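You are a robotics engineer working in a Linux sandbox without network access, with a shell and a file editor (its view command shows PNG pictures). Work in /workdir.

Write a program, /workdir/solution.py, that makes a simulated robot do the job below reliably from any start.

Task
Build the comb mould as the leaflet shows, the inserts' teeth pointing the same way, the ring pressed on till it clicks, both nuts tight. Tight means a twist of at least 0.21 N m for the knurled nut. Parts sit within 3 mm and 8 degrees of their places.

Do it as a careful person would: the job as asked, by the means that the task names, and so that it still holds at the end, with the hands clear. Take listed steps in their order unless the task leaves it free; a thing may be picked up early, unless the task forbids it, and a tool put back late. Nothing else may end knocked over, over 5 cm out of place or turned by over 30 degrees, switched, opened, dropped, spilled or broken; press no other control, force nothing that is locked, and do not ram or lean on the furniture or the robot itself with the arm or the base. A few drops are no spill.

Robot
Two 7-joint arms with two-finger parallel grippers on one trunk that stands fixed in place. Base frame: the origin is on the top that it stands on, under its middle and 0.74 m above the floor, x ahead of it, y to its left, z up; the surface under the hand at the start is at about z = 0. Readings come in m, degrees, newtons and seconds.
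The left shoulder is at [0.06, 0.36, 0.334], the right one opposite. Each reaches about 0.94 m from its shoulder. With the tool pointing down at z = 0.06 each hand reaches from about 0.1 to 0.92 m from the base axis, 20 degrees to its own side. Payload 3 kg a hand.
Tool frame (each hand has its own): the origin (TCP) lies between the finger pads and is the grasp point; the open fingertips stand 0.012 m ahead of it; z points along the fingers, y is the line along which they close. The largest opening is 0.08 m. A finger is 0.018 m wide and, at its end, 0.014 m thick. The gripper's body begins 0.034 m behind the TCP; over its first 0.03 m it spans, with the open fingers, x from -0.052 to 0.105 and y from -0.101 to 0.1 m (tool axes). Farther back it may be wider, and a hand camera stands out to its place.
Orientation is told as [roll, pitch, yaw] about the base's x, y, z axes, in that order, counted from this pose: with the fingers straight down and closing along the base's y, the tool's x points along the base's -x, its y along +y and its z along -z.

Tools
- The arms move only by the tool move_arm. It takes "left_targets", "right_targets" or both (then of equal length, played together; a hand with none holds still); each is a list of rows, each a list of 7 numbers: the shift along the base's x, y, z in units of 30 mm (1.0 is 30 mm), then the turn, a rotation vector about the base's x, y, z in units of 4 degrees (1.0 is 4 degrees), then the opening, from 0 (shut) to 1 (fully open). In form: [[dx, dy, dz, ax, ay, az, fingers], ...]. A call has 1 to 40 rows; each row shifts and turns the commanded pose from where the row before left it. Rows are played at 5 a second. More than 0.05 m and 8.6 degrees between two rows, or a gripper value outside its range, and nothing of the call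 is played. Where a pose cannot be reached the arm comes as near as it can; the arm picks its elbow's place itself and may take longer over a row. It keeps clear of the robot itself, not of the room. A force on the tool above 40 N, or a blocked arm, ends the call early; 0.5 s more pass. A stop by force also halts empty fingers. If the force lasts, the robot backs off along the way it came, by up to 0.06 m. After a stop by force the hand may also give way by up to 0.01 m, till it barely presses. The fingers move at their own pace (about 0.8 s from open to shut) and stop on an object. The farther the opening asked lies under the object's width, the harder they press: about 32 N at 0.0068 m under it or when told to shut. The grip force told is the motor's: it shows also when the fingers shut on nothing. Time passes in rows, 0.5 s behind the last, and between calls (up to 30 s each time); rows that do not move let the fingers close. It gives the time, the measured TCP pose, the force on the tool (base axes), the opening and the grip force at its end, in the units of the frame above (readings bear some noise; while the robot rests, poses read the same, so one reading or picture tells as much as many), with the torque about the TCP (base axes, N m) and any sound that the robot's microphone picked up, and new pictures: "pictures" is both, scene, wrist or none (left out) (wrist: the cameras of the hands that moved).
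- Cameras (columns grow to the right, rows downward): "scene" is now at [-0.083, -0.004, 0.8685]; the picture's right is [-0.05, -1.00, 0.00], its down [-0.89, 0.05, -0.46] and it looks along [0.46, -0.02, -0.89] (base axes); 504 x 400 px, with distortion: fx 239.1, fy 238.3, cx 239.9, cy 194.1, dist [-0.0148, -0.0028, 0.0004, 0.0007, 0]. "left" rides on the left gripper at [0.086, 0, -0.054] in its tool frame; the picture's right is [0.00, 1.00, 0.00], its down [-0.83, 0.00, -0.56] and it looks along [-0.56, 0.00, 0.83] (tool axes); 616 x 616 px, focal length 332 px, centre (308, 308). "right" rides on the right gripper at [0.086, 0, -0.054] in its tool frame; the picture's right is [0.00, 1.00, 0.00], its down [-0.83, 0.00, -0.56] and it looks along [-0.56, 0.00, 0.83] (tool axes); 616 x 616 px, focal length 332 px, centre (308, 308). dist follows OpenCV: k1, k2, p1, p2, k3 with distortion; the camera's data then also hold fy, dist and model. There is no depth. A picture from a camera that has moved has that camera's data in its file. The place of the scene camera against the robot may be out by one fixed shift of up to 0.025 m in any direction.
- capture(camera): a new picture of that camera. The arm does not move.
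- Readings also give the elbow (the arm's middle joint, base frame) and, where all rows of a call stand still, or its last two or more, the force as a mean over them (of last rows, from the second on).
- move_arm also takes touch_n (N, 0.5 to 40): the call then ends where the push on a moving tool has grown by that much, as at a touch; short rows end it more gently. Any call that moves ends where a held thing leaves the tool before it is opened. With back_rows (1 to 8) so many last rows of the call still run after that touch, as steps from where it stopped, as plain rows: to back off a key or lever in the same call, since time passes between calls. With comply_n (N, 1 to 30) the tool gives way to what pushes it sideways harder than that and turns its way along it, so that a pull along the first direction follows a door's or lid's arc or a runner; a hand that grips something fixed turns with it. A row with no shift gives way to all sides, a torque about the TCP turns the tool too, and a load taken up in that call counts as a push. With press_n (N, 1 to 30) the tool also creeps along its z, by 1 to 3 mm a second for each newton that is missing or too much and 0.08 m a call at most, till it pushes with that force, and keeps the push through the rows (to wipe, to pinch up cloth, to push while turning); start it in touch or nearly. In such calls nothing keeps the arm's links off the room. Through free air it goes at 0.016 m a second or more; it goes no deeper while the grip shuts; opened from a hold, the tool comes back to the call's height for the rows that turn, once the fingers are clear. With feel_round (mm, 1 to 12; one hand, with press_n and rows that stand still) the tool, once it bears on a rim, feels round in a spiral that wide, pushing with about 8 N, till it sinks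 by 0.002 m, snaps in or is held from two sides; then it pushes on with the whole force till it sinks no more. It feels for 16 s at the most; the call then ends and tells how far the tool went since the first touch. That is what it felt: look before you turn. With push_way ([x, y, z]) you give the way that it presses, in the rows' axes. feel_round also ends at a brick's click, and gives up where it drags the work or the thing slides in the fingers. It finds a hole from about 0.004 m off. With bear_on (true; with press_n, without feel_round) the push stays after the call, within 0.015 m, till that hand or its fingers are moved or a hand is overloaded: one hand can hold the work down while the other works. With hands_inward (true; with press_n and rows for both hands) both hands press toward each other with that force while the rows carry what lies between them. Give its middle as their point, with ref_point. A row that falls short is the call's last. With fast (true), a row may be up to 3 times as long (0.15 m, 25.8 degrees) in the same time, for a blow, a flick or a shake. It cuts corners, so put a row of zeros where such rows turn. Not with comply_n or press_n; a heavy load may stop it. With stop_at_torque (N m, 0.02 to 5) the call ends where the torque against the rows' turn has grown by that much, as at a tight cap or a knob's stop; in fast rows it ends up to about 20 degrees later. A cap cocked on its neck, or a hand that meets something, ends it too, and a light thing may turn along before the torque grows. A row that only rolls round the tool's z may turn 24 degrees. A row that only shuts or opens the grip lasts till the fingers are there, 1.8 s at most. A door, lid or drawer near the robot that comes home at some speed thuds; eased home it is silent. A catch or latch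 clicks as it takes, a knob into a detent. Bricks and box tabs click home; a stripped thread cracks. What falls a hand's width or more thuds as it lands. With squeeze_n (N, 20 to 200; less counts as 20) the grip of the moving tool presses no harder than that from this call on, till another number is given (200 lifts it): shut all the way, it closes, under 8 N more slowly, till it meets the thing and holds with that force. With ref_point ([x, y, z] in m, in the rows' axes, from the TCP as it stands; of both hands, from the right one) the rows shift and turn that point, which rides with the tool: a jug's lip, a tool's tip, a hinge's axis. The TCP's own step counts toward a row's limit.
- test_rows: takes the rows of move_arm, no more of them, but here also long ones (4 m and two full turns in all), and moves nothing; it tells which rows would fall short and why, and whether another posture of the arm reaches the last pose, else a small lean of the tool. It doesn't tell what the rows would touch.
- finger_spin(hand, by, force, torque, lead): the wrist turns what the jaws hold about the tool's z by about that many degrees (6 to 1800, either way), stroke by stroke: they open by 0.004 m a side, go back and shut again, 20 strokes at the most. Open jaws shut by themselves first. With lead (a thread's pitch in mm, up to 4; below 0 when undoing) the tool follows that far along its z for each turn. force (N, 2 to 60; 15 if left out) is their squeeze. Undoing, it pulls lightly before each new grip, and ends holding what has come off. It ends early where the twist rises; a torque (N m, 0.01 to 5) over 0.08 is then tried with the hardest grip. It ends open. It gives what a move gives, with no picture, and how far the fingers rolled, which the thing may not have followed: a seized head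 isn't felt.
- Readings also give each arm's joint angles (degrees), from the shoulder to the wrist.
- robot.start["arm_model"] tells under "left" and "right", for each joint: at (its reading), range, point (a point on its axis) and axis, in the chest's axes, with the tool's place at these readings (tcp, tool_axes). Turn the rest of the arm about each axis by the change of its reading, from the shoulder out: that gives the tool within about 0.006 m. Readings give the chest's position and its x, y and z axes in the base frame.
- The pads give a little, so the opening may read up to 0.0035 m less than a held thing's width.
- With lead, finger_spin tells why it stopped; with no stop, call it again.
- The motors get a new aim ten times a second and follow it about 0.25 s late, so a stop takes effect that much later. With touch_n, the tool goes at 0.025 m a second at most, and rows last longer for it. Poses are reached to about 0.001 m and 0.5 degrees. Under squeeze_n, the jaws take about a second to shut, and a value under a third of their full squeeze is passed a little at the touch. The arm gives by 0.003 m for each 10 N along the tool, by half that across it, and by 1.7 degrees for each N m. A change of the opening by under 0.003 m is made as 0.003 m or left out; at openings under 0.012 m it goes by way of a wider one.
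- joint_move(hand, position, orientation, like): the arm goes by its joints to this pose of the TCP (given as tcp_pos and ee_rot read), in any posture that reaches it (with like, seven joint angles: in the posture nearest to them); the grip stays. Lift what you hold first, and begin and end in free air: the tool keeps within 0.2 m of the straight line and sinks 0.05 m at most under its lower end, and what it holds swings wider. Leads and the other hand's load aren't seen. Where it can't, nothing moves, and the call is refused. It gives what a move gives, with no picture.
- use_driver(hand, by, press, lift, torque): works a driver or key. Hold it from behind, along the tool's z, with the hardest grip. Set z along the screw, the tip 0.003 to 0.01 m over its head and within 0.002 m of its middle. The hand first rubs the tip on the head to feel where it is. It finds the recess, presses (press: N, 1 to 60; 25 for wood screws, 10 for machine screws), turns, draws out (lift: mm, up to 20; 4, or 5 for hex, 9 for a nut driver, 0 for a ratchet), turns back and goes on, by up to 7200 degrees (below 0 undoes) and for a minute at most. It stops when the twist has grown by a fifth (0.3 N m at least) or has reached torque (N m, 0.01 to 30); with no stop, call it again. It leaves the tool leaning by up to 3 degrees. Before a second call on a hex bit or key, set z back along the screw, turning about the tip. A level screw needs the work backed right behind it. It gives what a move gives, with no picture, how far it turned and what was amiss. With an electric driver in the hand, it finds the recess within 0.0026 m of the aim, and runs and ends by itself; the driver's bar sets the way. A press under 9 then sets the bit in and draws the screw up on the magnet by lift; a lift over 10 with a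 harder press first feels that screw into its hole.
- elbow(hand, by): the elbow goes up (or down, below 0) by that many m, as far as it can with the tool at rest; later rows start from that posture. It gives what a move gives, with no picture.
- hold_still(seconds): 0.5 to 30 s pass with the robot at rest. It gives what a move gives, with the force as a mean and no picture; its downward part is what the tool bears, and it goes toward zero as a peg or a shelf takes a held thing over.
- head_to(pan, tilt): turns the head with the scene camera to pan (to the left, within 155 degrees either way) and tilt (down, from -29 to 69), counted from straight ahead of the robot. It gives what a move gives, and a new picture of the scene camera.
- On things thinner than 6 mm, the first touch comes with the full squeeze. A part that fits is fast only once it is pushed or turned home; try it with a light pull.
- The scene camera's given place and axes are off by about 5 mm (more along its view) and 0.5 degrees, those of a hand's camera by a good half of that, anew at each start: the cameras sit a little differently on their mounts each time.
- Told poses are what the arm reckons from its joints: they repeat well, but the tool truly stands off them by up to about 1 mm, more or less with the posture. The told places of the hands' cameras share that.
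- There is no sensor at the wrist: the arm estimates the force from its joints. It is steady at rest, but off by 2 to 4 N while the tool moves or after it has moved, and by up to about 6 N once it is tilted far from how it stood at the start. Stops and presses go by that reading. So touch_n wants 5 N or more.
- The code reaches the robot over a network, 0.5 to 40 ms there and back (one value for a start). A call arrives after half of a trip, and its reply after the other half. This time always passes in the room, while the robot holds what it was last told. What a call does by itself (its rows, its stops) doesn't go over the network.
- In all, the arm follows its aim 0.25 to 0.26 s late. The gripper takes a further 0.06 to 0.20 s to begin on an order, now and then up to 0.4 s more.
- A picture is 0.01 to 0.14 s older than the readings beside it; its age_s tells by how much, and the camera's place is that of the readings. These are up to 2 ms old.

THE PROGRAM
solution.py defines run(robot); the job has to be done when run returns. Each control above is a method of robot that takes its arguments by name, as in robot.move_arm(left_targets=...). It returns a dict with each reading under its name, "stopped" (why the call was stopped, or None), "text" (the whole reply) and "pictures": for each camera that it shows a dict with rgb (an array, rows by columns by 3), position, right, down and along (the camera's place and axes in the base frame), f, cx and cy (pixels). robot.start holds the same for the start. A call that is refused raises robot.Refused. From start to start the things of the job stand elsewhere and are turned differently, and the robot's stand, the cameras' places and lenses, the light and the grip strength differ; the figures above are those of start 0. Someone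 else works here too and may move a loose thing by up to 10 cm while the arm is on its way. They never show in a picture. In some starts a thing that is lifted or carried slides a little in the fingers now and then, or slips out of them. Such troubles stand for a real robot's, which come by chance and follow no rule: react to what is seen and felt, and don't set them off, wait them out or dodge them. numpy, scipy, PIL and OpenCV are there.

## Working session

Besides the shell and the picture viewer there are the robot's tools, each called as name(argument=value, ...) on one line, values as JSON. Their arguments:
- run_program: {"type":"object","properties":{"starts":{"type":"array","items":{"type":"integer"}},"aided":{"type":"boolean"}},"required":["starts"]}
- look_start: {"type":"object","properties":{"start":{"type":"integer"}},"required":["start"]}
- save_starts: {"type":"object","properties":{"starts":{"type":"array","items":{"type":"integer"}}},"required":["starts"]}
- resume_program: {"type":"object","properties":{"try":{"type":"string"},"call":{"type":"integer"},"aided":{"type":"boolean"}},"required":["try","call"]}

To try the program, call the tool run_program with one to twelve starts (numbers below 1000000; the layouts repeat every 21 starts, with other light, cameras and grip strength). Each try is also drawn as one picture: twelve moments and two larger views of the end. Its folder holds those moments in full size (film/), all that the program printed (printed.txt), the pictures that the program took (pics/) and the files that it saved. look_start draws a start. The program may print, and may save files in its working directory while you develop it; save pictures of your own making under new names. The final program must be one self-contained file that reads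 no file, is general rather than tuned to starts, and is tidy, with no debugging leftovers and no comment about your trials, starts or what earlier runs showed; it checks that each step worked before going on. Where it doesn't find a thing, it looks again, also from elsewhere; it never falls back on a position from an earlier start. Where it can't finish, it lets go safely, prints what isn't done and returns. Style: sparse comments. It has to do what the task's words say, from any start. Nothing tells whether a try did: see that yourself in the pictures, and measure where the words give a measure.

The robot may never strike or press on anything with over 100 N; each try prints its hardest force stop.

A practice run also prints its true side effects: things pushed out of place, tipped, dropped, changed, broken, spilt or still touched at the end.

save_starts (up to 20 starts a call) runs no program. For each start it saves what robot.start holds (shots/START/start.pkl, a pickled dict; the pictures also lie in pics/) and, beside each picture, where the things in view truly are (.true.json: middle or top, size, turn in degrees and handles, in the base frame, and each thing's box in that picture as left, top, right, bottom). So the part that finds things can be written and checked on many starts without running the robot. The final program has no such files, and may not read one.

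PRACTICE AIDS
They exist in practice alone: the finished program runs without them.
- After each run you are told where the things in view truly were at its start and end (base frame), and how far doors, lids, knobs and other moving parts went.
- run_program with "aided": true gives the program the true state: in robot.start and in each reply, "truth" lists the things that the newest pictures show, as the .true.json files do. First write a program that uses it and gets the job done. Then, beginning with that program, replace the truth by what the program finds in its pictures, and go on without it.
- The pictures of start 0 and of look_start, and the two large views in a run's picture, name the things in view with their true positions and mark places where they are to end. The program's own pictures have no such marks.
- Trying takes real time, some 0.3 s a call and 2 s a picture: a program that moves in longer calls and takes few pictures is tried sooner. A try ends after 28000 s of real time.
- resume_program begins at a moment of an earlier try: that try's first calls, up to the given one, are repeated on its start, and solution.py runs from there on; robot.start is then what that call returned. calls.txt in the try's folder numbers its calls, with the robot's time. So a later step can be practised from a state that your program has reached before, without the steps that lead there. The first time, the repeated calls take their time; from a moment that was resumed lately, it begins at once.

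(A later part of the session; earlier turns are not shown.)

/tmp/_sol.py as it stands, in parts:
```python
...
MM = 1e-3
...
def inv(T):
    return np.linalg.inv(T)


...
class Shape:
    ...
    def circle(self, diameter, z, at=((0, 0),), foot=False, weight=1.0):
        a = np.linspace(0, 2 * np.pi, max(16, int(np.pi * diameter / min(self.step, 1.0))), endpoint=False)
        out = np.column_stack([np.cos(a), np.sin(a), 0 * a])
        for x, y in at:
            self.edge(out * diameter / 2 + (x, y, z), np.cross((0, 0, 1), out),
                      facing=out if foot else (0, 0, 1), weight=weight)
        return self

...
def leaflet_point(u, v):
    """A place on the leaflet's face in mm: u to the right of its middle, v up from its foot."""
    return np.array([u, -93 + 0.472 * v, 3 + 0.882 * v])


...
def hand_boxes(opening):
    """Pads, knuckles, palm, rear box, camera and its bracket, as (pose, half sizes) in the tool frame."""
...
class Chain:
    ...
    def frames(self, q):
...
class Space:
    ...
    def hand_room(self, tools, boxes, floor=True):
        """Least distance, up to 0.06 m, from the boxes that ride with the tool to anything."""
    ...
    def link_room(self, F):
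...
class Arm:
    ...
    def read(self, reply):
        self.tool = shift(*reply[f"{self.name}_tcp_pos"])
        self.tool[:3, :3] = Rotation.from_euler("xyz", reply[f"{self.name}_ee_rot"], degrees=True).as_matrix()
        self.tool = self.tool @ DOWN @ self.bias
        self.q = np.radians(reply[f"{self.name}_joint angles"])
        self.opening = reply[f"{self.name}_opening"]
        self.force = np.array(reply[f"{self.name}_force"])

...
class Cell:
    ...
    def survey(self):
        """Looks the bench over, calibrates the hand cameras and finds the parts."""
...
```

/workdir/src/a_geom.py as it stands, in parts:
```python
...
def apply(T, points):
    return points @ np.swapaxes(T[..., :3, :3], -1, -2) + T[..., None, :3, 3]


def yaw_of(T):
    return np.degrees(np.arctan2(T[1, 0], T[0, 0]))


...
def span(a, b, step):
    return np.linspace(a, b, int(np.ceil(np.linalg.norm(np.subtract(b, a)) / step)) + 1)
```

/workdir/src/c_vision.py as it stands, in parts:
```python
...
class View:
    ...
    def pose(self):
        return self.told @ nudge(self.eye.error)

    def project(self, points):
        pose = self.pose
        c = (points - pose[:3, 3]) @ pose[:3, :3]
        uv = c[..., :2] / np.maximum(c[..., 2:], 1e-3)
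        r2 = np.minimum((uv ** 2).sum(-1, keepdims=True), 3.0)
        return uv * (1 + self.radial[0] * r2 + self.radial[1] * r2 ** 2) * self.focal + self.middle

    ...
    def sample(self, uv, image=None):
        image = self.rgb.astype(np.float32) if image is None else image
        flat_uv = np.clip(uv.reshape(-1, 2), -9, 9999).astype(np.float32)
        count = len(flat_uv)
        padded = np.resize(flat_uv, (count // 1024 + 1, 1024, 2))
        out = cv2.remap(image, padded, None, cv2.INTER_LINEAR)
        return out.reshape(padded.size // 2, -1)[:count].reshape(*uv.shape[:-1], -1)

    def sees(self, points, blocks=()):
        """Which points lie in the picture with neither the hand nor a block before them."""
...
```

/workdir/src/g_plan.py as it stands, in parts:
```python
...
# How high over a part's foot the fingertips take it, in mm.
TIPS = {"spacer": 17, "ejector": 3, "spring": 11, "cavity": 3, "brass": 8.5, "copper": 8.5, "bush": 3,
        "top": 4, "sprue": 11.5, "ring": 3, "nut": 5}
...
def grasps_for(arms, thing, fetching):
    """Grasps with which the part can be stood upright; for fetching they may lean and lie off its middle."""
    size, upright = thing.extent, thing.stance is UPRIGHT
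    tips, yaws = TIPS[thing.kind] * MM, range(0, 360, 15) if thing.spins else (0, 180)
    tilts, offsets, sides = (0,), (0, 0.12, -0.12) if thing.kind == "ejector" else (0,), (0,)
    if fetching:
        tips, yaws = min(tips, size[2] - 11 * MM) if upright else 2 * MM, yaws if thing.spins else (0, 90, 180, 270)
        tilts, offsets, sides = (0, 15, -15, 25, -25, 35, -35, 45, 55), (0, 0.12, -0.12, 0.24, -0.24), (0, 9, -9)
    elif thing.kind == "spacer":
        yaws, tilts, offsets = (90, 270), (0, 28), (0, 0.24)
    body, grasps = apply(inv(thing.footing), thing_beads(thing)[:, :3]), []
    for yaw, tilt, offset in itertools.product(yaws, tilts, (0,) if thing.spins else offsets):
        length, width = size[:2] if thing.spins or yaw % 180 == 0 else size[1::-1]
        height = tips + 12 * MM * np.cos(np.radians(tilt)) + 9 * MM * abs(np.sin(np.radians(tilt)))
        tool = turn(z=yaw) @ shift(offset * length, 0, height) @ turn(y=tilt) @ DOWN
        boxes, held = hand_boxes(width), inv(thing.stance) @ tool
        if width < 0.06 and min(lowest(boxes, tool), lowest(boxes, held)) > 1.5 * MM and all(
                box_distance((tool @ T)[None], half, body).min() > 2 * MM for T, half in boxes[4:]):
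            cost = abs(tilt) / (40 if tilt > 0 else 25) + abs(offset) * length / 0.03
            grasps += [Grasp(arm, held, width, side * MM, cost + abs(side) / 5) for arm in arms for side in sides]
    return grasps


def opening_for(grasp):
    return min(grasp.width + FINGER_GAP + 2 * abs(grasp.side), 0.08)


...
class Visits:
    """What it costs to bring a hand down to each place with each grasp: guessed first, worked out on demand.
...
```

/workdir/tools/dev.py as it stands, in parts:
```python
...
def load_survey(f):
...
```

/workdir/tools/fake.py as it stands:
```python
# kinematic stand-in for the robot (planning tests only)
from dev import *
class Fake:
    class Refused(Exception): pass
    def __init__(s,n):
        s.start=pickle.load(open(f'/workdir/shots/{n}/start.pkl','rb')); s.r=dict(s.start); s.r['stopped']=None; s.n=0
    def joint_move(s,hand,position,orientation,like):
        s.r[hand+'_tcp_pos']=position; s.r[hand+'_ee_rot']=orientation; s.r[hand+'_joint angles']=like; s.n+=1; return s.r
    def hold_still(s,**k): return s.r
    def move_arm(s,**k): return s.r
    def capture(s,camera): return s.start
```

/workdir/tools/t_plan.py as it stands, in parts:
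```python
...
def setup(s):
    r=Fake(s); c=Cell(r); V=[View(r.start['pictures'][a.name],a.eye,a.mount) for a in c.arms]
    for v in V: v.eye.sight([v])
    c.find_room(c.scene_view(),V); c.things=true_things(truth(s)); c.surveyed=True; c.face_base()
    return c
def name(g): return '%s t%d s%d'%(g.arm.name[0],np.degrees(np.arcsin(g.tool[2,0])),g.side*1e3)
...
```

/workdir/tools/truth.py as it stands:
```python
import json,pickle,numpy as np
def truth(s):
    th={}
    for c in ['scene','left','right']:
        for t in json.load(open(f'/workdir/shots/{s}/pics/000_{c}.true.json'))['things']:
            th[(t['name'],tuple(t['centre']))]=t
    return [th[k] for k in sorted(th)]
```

```bash
cd /workdir && sed -i 's/"ejector": 3, "spring"/"ejector": 4, "spring"/' src/g_plan.py; cd tools; cat > plan_all.sh <<'E'
cd /workdir/tools; python -c "import dev"; (OMP_NUM_THREADS=1 python t_plan.py 0 1 2 3 4 5 6 7 8 9 10 > /tmp/p1.txt 2>&1 &  sleep 2; OMP_NUM_THREADS=1 python t_plan.py 11 12 13 14 15 16 17 18 19 20 > /tmp/p2.txt 2>&1; wait); cat /tmp/p1.txt /tmp/p2.txt | sed -E 's/ [a-z]{3,4}:[lr][0-9.]+(t[0-9]+)?(d[0-9]+)?//g' | cut -c1-420
E
bash plan_all.sh; grep '^1[23] ' /tmp/p2.txt
```

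```text
0  [spac [0.11 0.06] r t-25 s0 1.9 -> [ 0.32 -0.03]] [cavi [0.3  0.12] NOFETCH] NONE [copp [0.14 0.2 ] r t0 s-9 3.4 -> [0.32 0.05]] [top [0.74 0.26] l t35 s0 2.3 -> [0.28 0.01]] [ring [ 0.86 -0.05] NOFETCH] NONE [nut [0.82 0.05] l t14 s0 1.1 -> [ 0.52 -0.11]] 6
1  [top [0.81 0.3 ] l t25 s9 4.3 -> [0.3  0.05]] [spru [0.85 0.  ] l t35 s0 1.4 -> [0.61 0.01]] [ring [0.84 0.1 ] NOFETCH] NONE 4
2  [spri [0.37 0.38] r t15 s0 1.3 -> [0.33 0.17]] [bras [0.35 0.44] l t14 s0 1.1 -> [0.29 0.17]] 4
3  [copp [0.07 0.09] r t-25 s0 2.6 -> [0.33 0.09]] [top [0.8  0.28] l t14 s0 3.7 -> [ 0.49 -0.18]] [ring [ 0.84 -0.18] NOFETCH] NONE 4
4  [top [0.76 0.11] l t0 s0 0.5 -> [ 0.41 -0.06]] [spru [0.78 0.21] l t15 s0 1.4 -> [ 0.45 -0.02]] 3
5  [spac [0.17 0.23] r t0 s0 2.6 -> [ 0.36 -0.14]] [bras [ 0.52 -0.07] r t0 s0 0.6 -> [ 0.32 -0.1 ]] [copp [ 0.08 -0.1 ] r t-14 s0 2.1 -> [ 0.32 -0.1 ]] 6
6  [bras [0.24 0.33] r t14 s0 1.5 -> [0.43 0.19]] [nut [ 0.4  -0.25] l t-14 s0 1.5 -> [0.49 0.08]] 4
7  [bush [0.9  0.23] l t45 s0 4.3 -> [ 0.49 -0.06]] [ring [ 0.82 -0.03] NOFETCH] NONE [nut [ 0.9  -0.11] r t35 s0 1.5 -> [ 0.49 -0.06]] 4
8  [spac [ 0.15 -0.02] l t-14 s0 1.7 -> [ 0.33 -0.14]] [spri [0.11 0.06] r t35 s0 1.9 -> [0.33 0.02]] [spri [ 0.15 -0.07] l t14 s0 1.4 -> [ 0.49 -0.07]] [cavi [0.31 0.16] NOFETCH] NONE [spru [ 0.87 -0.02] r t35 s0 1.8 -> [ 0.49 -0.11]] [nut [0.72 0.25] l t25 s0 1.6 -> [ 0.53 -0.11]] 10
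9  [spri [0.11 0.05] r t45 s0 2.0 -> [0.45 0.02]] [bush [ 0.87 -0.05] r t35 s0 2.0 -> [0.49 0.02]] [top [0.85 0.15] l t14 s0 1.1 -> [0.41 0.02]] [spru [ 0.79 -0.03] r t14 s0 1.1 -> [0.49 0.02]] [ring [ 0.84 -0.11] NOFETCH] NONE 6
10  [spac [0.45 0.47] l t0 s0 0.5 -> [0.46 0.11]] [bras [0.34 0.4 ] r t14 s0 1.1 -> [0.48 0.19]] [bush [ 0.34 -0.25] l t-14 s0 1.4 -> [0.46 0.05]] [ring [ 0.15 -0.28] NOFETCH] NONE 5
11  [bush [0.83 0.03] l t14 s0 1.2 -> [ 0.52 -0.07]] [bush [0.9  0.13] l t45 s0 2.3 -> [ 0.52 -0.07]] 5
12  [spri [0.49 0.52] l t0 s0 0.7 -> [0.41 0.05]] 3
13  [spac [0.09 0.06] r t45 s0 2.1 -> [ 0.22 -0.04]] [bras [0.12 0.13] r t14 s0 1.1 -> [0.28 0.18]] 4
14  [cavi [0.19 0.16] r t14 s0 3.4 -> [0.24 0.01]] [bras [ 0.1  -0.02] NOFETCH] NONE [bush [ 0.81 -0.02] r t14 s0 1.0 -> [ 0.51 -0.07]] 5
15  [cavi [0.55 0.36] NOFETCH] NONE 2
16  [bras [0.2  0.33] r t45 s0 2.1 -> [0.46 0.11]] [nut [ 0.12 -0.22] l t-15 s0 1.3 -> [0.46 0.05]] [nut [0.12 0.04] r t-25 s0 2.7 -> [0.46 0.11]] 6
17  [spac [ 0.12 -0.06] l t-25 s0 1.7 -> [ 0.43 -0.02]] [ejec [ 0.11 -0.2 ] l t0 s0 2.2 -> [ 0.51 -0.18]] [bush [0.84 0.05] l t14 s0 1.4 -> [ 0.47 -0.06]] 6
18  [cavi [0.21 0.15] r t0 s0 2.2 -> [ 0.53 -0.18]] [copp [0.38 0.14] r t0 s0 0.9 -> [0.33 0.06]] [ring [0.88 0.24] NOFETCH] NONE [nut [ 0.87 -0.1 ] r t25 s0 1.2 -> [ 0.53 -0.1 ]] 5
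19  [spac [0.18 0.01] r t0 s0 1.0 -> [ 0.22 -0.03]] [copp [0.27 0.17] r t0 s0 0.7 -> [0.37 0.01]] [top [0.85 0.2 ] l t14 s0 2.1 -> [0.81 0.13]] 5
20  [bras [0.46 0.14] r t14 s0 2.1 -> [0.38 0.02]] [bush [0.85 0.03] l t25 s0 1.9 -> [ 0.49 -0.1 ]] 4
12  spac:r6.3d18 spac:l3.0 ejec:l2.6 [spri [0.49 0.52] l t0 s0 0.7 -> [0.41 0.05]] spri:r5.1d18 spri:r4.8d18 cavi:l2.0 bras:r3.2 copp:l3.0 top:r1.8 spru:r2.7 ring:l2.9 nut:r1.8 nut:r2.0 3
13  [spac [0.09 0.06] r t45 s0 2.1 -> [ 0.22 -0.04]] spac:l3.5 spac:l4.3 ejec:l2.1 spri:r5.3d18 spri:l5.1d18 cavi:r1.2 [bras [0.12 0.13] r t14 s0 1.1 -> [0.28 0.18]] bras:r2.8 copp:r3.0 bush:l2.6 bush:l2.7 top:r1.8 spru:r3.1 ring:r2.6 nut:r1.8 nut:r2.0 4
```

```bash
cd /workdir && python - <<'E'
p='/workdir/src/g_plan.py'; s=open(p).read()
s=s.replace('''        tips, yaws = min(tips, size[2] - 11 * MM) if upright else 2 * MM, yaws if thing.spins else (0, 90, 180, 270)
''','''        tips = np.clip(size[2] - 11 * MM, 2 * MM, tips) if upright else 2 * MM
        yaws = yaws if thing.spins else (0, 90, 180, 270)
''')
open(p,'w').write(s)
E
cat > tools/t_why.py <<'E'
from t_plan import *
def why(s,kind,top=4):
    c=setup(s); th=[t for t in c.things if t.kind==kind][0]
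    rel=inv(c.leaflet.pose)@th.pose; print(s,kind,th.pose[:2,3],'in leaflet frame',rel[:2,3]*1e3,round(yaw_of(rel)))
    G=grasps_for(c.arms,th,True); V=Visits(c,th,th.pose,G); R=[]
    for k in np.flatnonzero(np.isfinite(V.cost)):
        g=V.grasps[k]; sp=V.spaces[g.arm]; b=hand_boxes(opening_for(g)); P=np.array([up(V.tools[k],h) for h in (0,.02,.045)])
        r=[sp.hand_room(P,[x],floor=i>1).min() for i,x in enumerate(b)]+[sp.link_room(sp.chain.frames(V.q[:,k])).min()]
        R.append((min(r),name(g),np.round(np.array(r)*1e3,0),(inv(th.pose)@V.tools[k])[:3,3]*1e3))
    for r in sorted(R,key=lambda r:-r[0])[:top]: print('  ',*r[1:])
    return c,th
if __name__=='__main__':
    for s,k in ((0,'cavity'),(8,'cavity'),(15,'cavity'),(14,'brass')): why(s,k)
E
cd tools && python t_why.py
```

```text
0 cavity [0.3  0.12] in leaflet frame [-134.72 -161.56] 178
   l t0 s-9 [60. 21. 21. 19.  1. 56. 60. 60. 25.] [-38.4   9.   15. ]
   r t0 s-9 [60. 21. 21. 19.  1. 56. 60. 60. 60.] [-38.4   9.   15. ]
   l t0 s9 [21. 60. 19. 21.  1. 60. 50. 60. 25.] [-38.4   9.   15. ]
   r t0 s9 [21. 60. 19. 21.  1. 60. 50. 60. 60.] [-38.4   9.   15. ]
8 cavity [0.31 0.16] in leaflet frame [-122.3 -147.1] 2
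   l t-35 s-9 [45.  9. 17.  4. -7. 60.  2. 28. 50.] [-38.4   -9.    17.99]
   l t35 s9 [ 9. 45.  4. 17. -7. 26. 60. 60. 41.] [-38.4   -9.    17.99]
   r t35 s9 [ 9. 45.  4. 17. -7. 26. 60. 60. 41.] [-38.4   -9.    17.99]
   l t25 s9 [  9.  45.   5.  18. -10.  37.  60.  60.  42.] [-38.4   -9.    17.68]
15 cavity [0.55 0.36] in leaflet frame [ -63.27 -155.06] -1
   l t0 s-9 [33. 15. 21. 13. -5. 60. 60. 60. 54.] [38.4 -9.  15. ]
   l t0 s9 [15. 33. 13. 21. -5. 60. 60. 60. 60.] [38.4 -9.  15. ]
   l t0 s-9 [45. 15. 21. 12. -5. 60. 60. 60. 60.] [19.2 -9.  15. ]
   l t0 s9 [15. 45. 12. 21. -5. 60. 60. 60. 60.] [19.2 -9.  15. ]
14 brass [ 0.1  -0.02] in leaflet frame [-309.69 -312.25] 101
   l t-35 s-9 [53. 10. 17.  7. -2. -5. -9. 14. 29.] [-12.    -9.    17.99]
   l t-35 s9 [16. 47. 14. 17.  5. -6. -9.  4. 33.] [-9.   -9.12 17.99]
   r t-35 s9 [16. 47. 14. 17.  5. -6. -9.  4. 33.] [-9.   -9.12 17.99]
   l t-35 s-9 [51.  7. 17.  2. -8. -8. -9. 14. 24.] [-6.   -9.   17.99]
```

```bash
cd /workdir/tools && cat > t_post.py <<'E'
from dev import *
c,V,T=load_survey('/workdir/runs/009_start13/survey.pkl')
ims=[]
for v in V:
    P=np.array([[0,0,0.02],[0.06,0,0.11]])
    if v.sees(P).all():
        im=(255*(v.rgb/255.)**.7).astype('u1').copy()
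        def dots(P,col):
            for q in v.project(P): cv2.circle(im,tuple((np.clip(q,-999,999)*16).astype(int)),16,col,-1,cv2.LINE_AA,4)
        a=np.linspace(0,6.28,50); dots(np.c_[.05*np.cos(a),.05*np.sin(a),0*a],(255,0,255))
        for z,col in ((.09,(0,255,255)),(.125,(255,255,0))):
            for A,B in (((-.08,.02),(.085,.02)),((.085,.02),(.085,-.02)),((.085,-.02),(-.08,-.02))): dots(span((*A,z),(*B,z),.005),col)
        ims.append(im); print(v.pose[:3,3])
print(len(ims)); ims=ims[:6]; ims+=[ims[0]*0]*(-len(ims)%3)
cv2.imwrite('/workdir/v/post.jpg',np.vstack([np.hstack(ims[i:i+3]) for i in range(0,len(ims),3)])[...,::-1])
E
python t_post.py
```

```text
[0.35 0.11 0.29]
[ 0.22 -0.19  0.29]
[ 0.13 -0.11  0.3 ]
[0.22 0.19 0.3 ]
4
```

View /workdir/v/post.jpg

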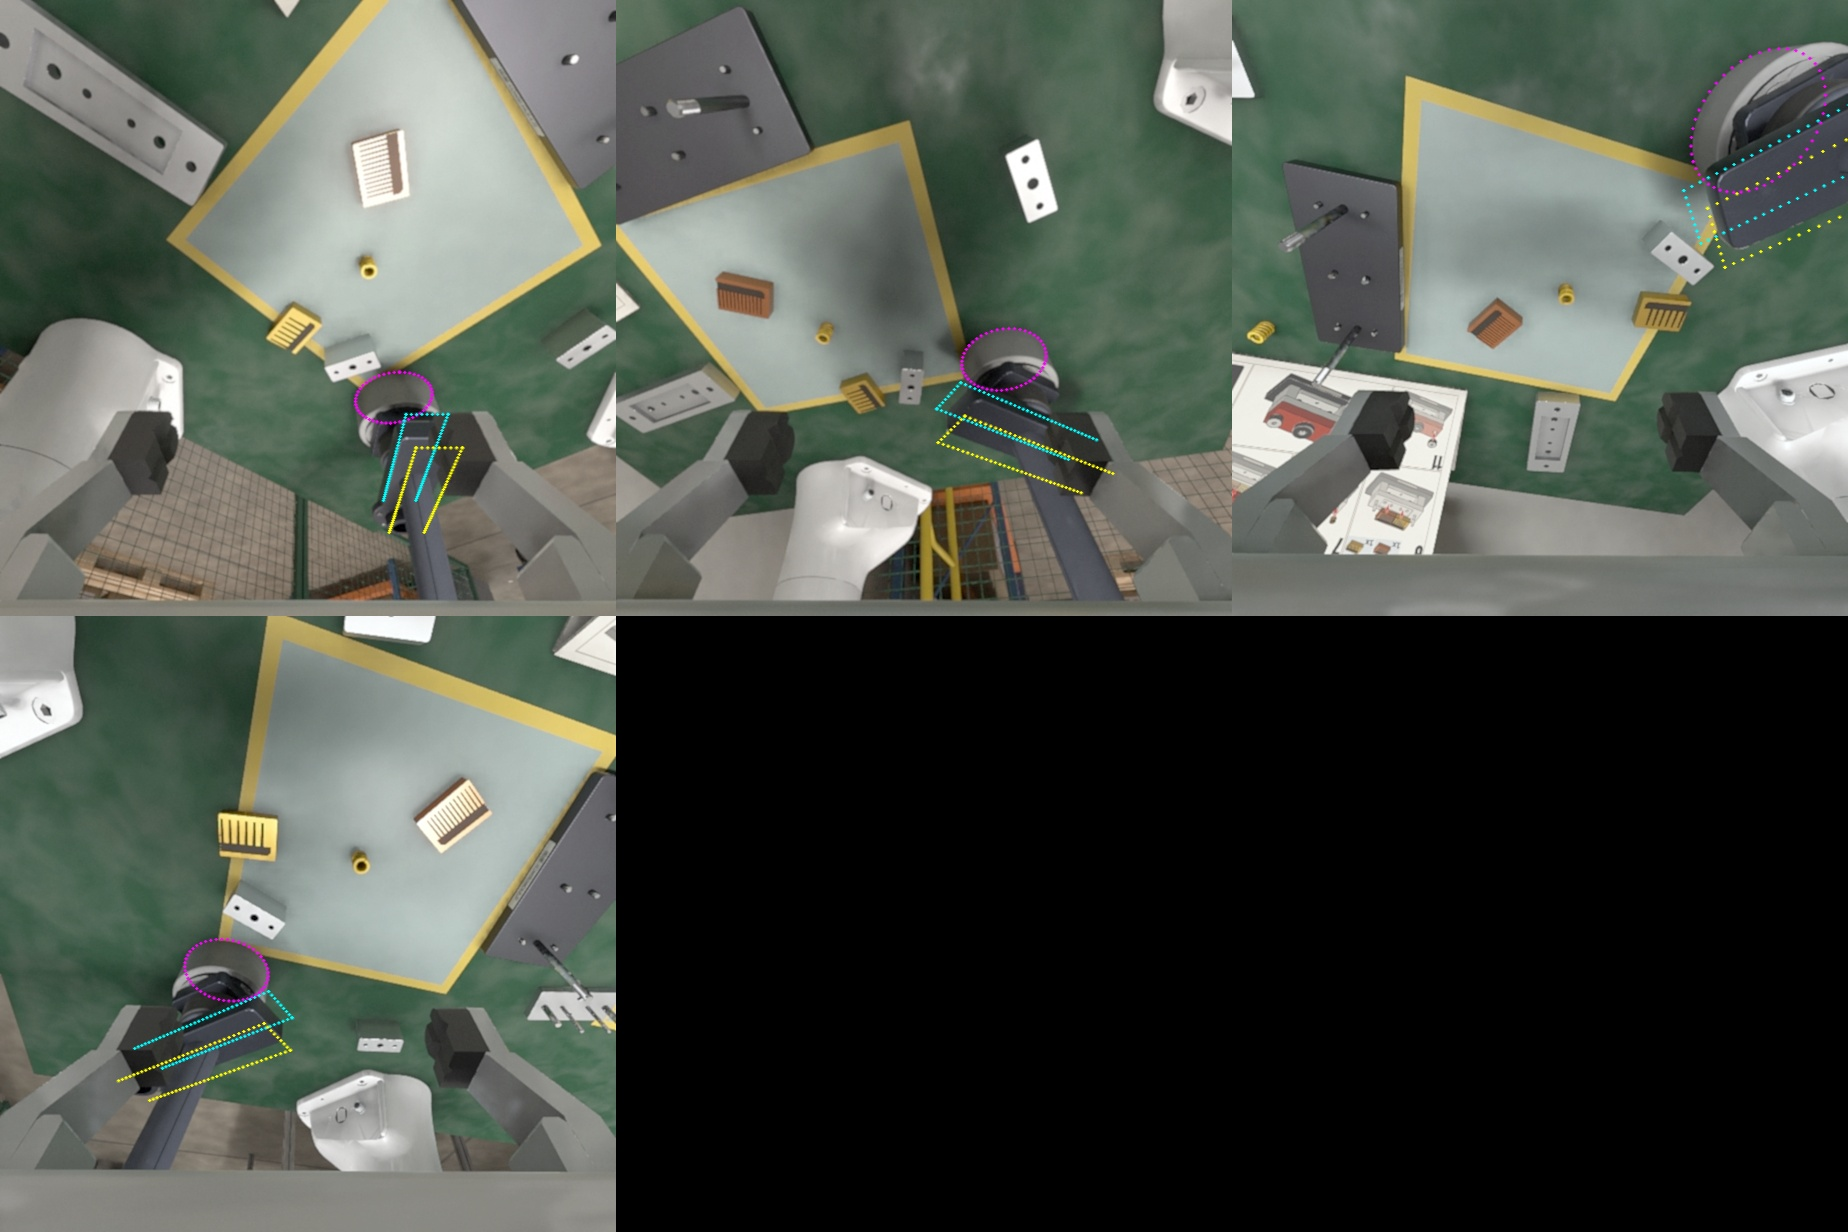

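```bash
cd /workdir/tools && ls ../v | tr '\n' ' '; cat > t_plate.py <<'E'
from dev import *
ims=[]
for f in ('009_start13','009_start0'):
    c,V,T=load_survey('/workdir/runs/%s/survey.pkl'%f)
    b=[t for t in T if t.kind=='base'][0]
    for side in (-1,1):
        P=apply(b.pose,np.dstack([*np.meshgrid(np.linspace(-.1,.1,500),[0]*70),np.tile(np.linspace(.022,-.006,70)[:,None],500)])+(0,side*.045,0))
        best=sorted([v for v in V if v.sees(P[35,150:350]).all()],key=lambda v:-side*((inv(b.pose)@v.pose)[1,3])/np.linalg.norm(v.pose[:3,3]-b.pose[:3,3])**2)[:2]
        ims.append(np.hstack([v.sample(v.project(P)) for v in (best*2)[:2]]))
    L=c.leaflet
    u,w=np.meshgrid(np.linspace(-210,210,1000),np.linspace(297,0,707))
    P=apply(L.pose,np.moveaxis(leaflet_point(u,w),0,-1)*MM)
    v=max(V,key=lambda v:v.sees(P[::40,::40].reshape(-1,3)).mean()/np.linalg.norm(v.pose[:3,3]-P[350,500]))
    if f.endswith('13'): leaf=v.sample(v.project(P))
cv2.imwrite('/workdir/v/plate.jpg',(255*(np.vstack(ims+[leaf])/255)**.7)[...,::-1])
E
python t_plate.py
```

```text
a.png a0.png a1.png all.png b.png c.png post.jpg [ WARN:0@11.628] global loadsave.cpp:1063 imwrite_ Unsupported depth image for selected encoder is fallbacked to CV_8U.
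```

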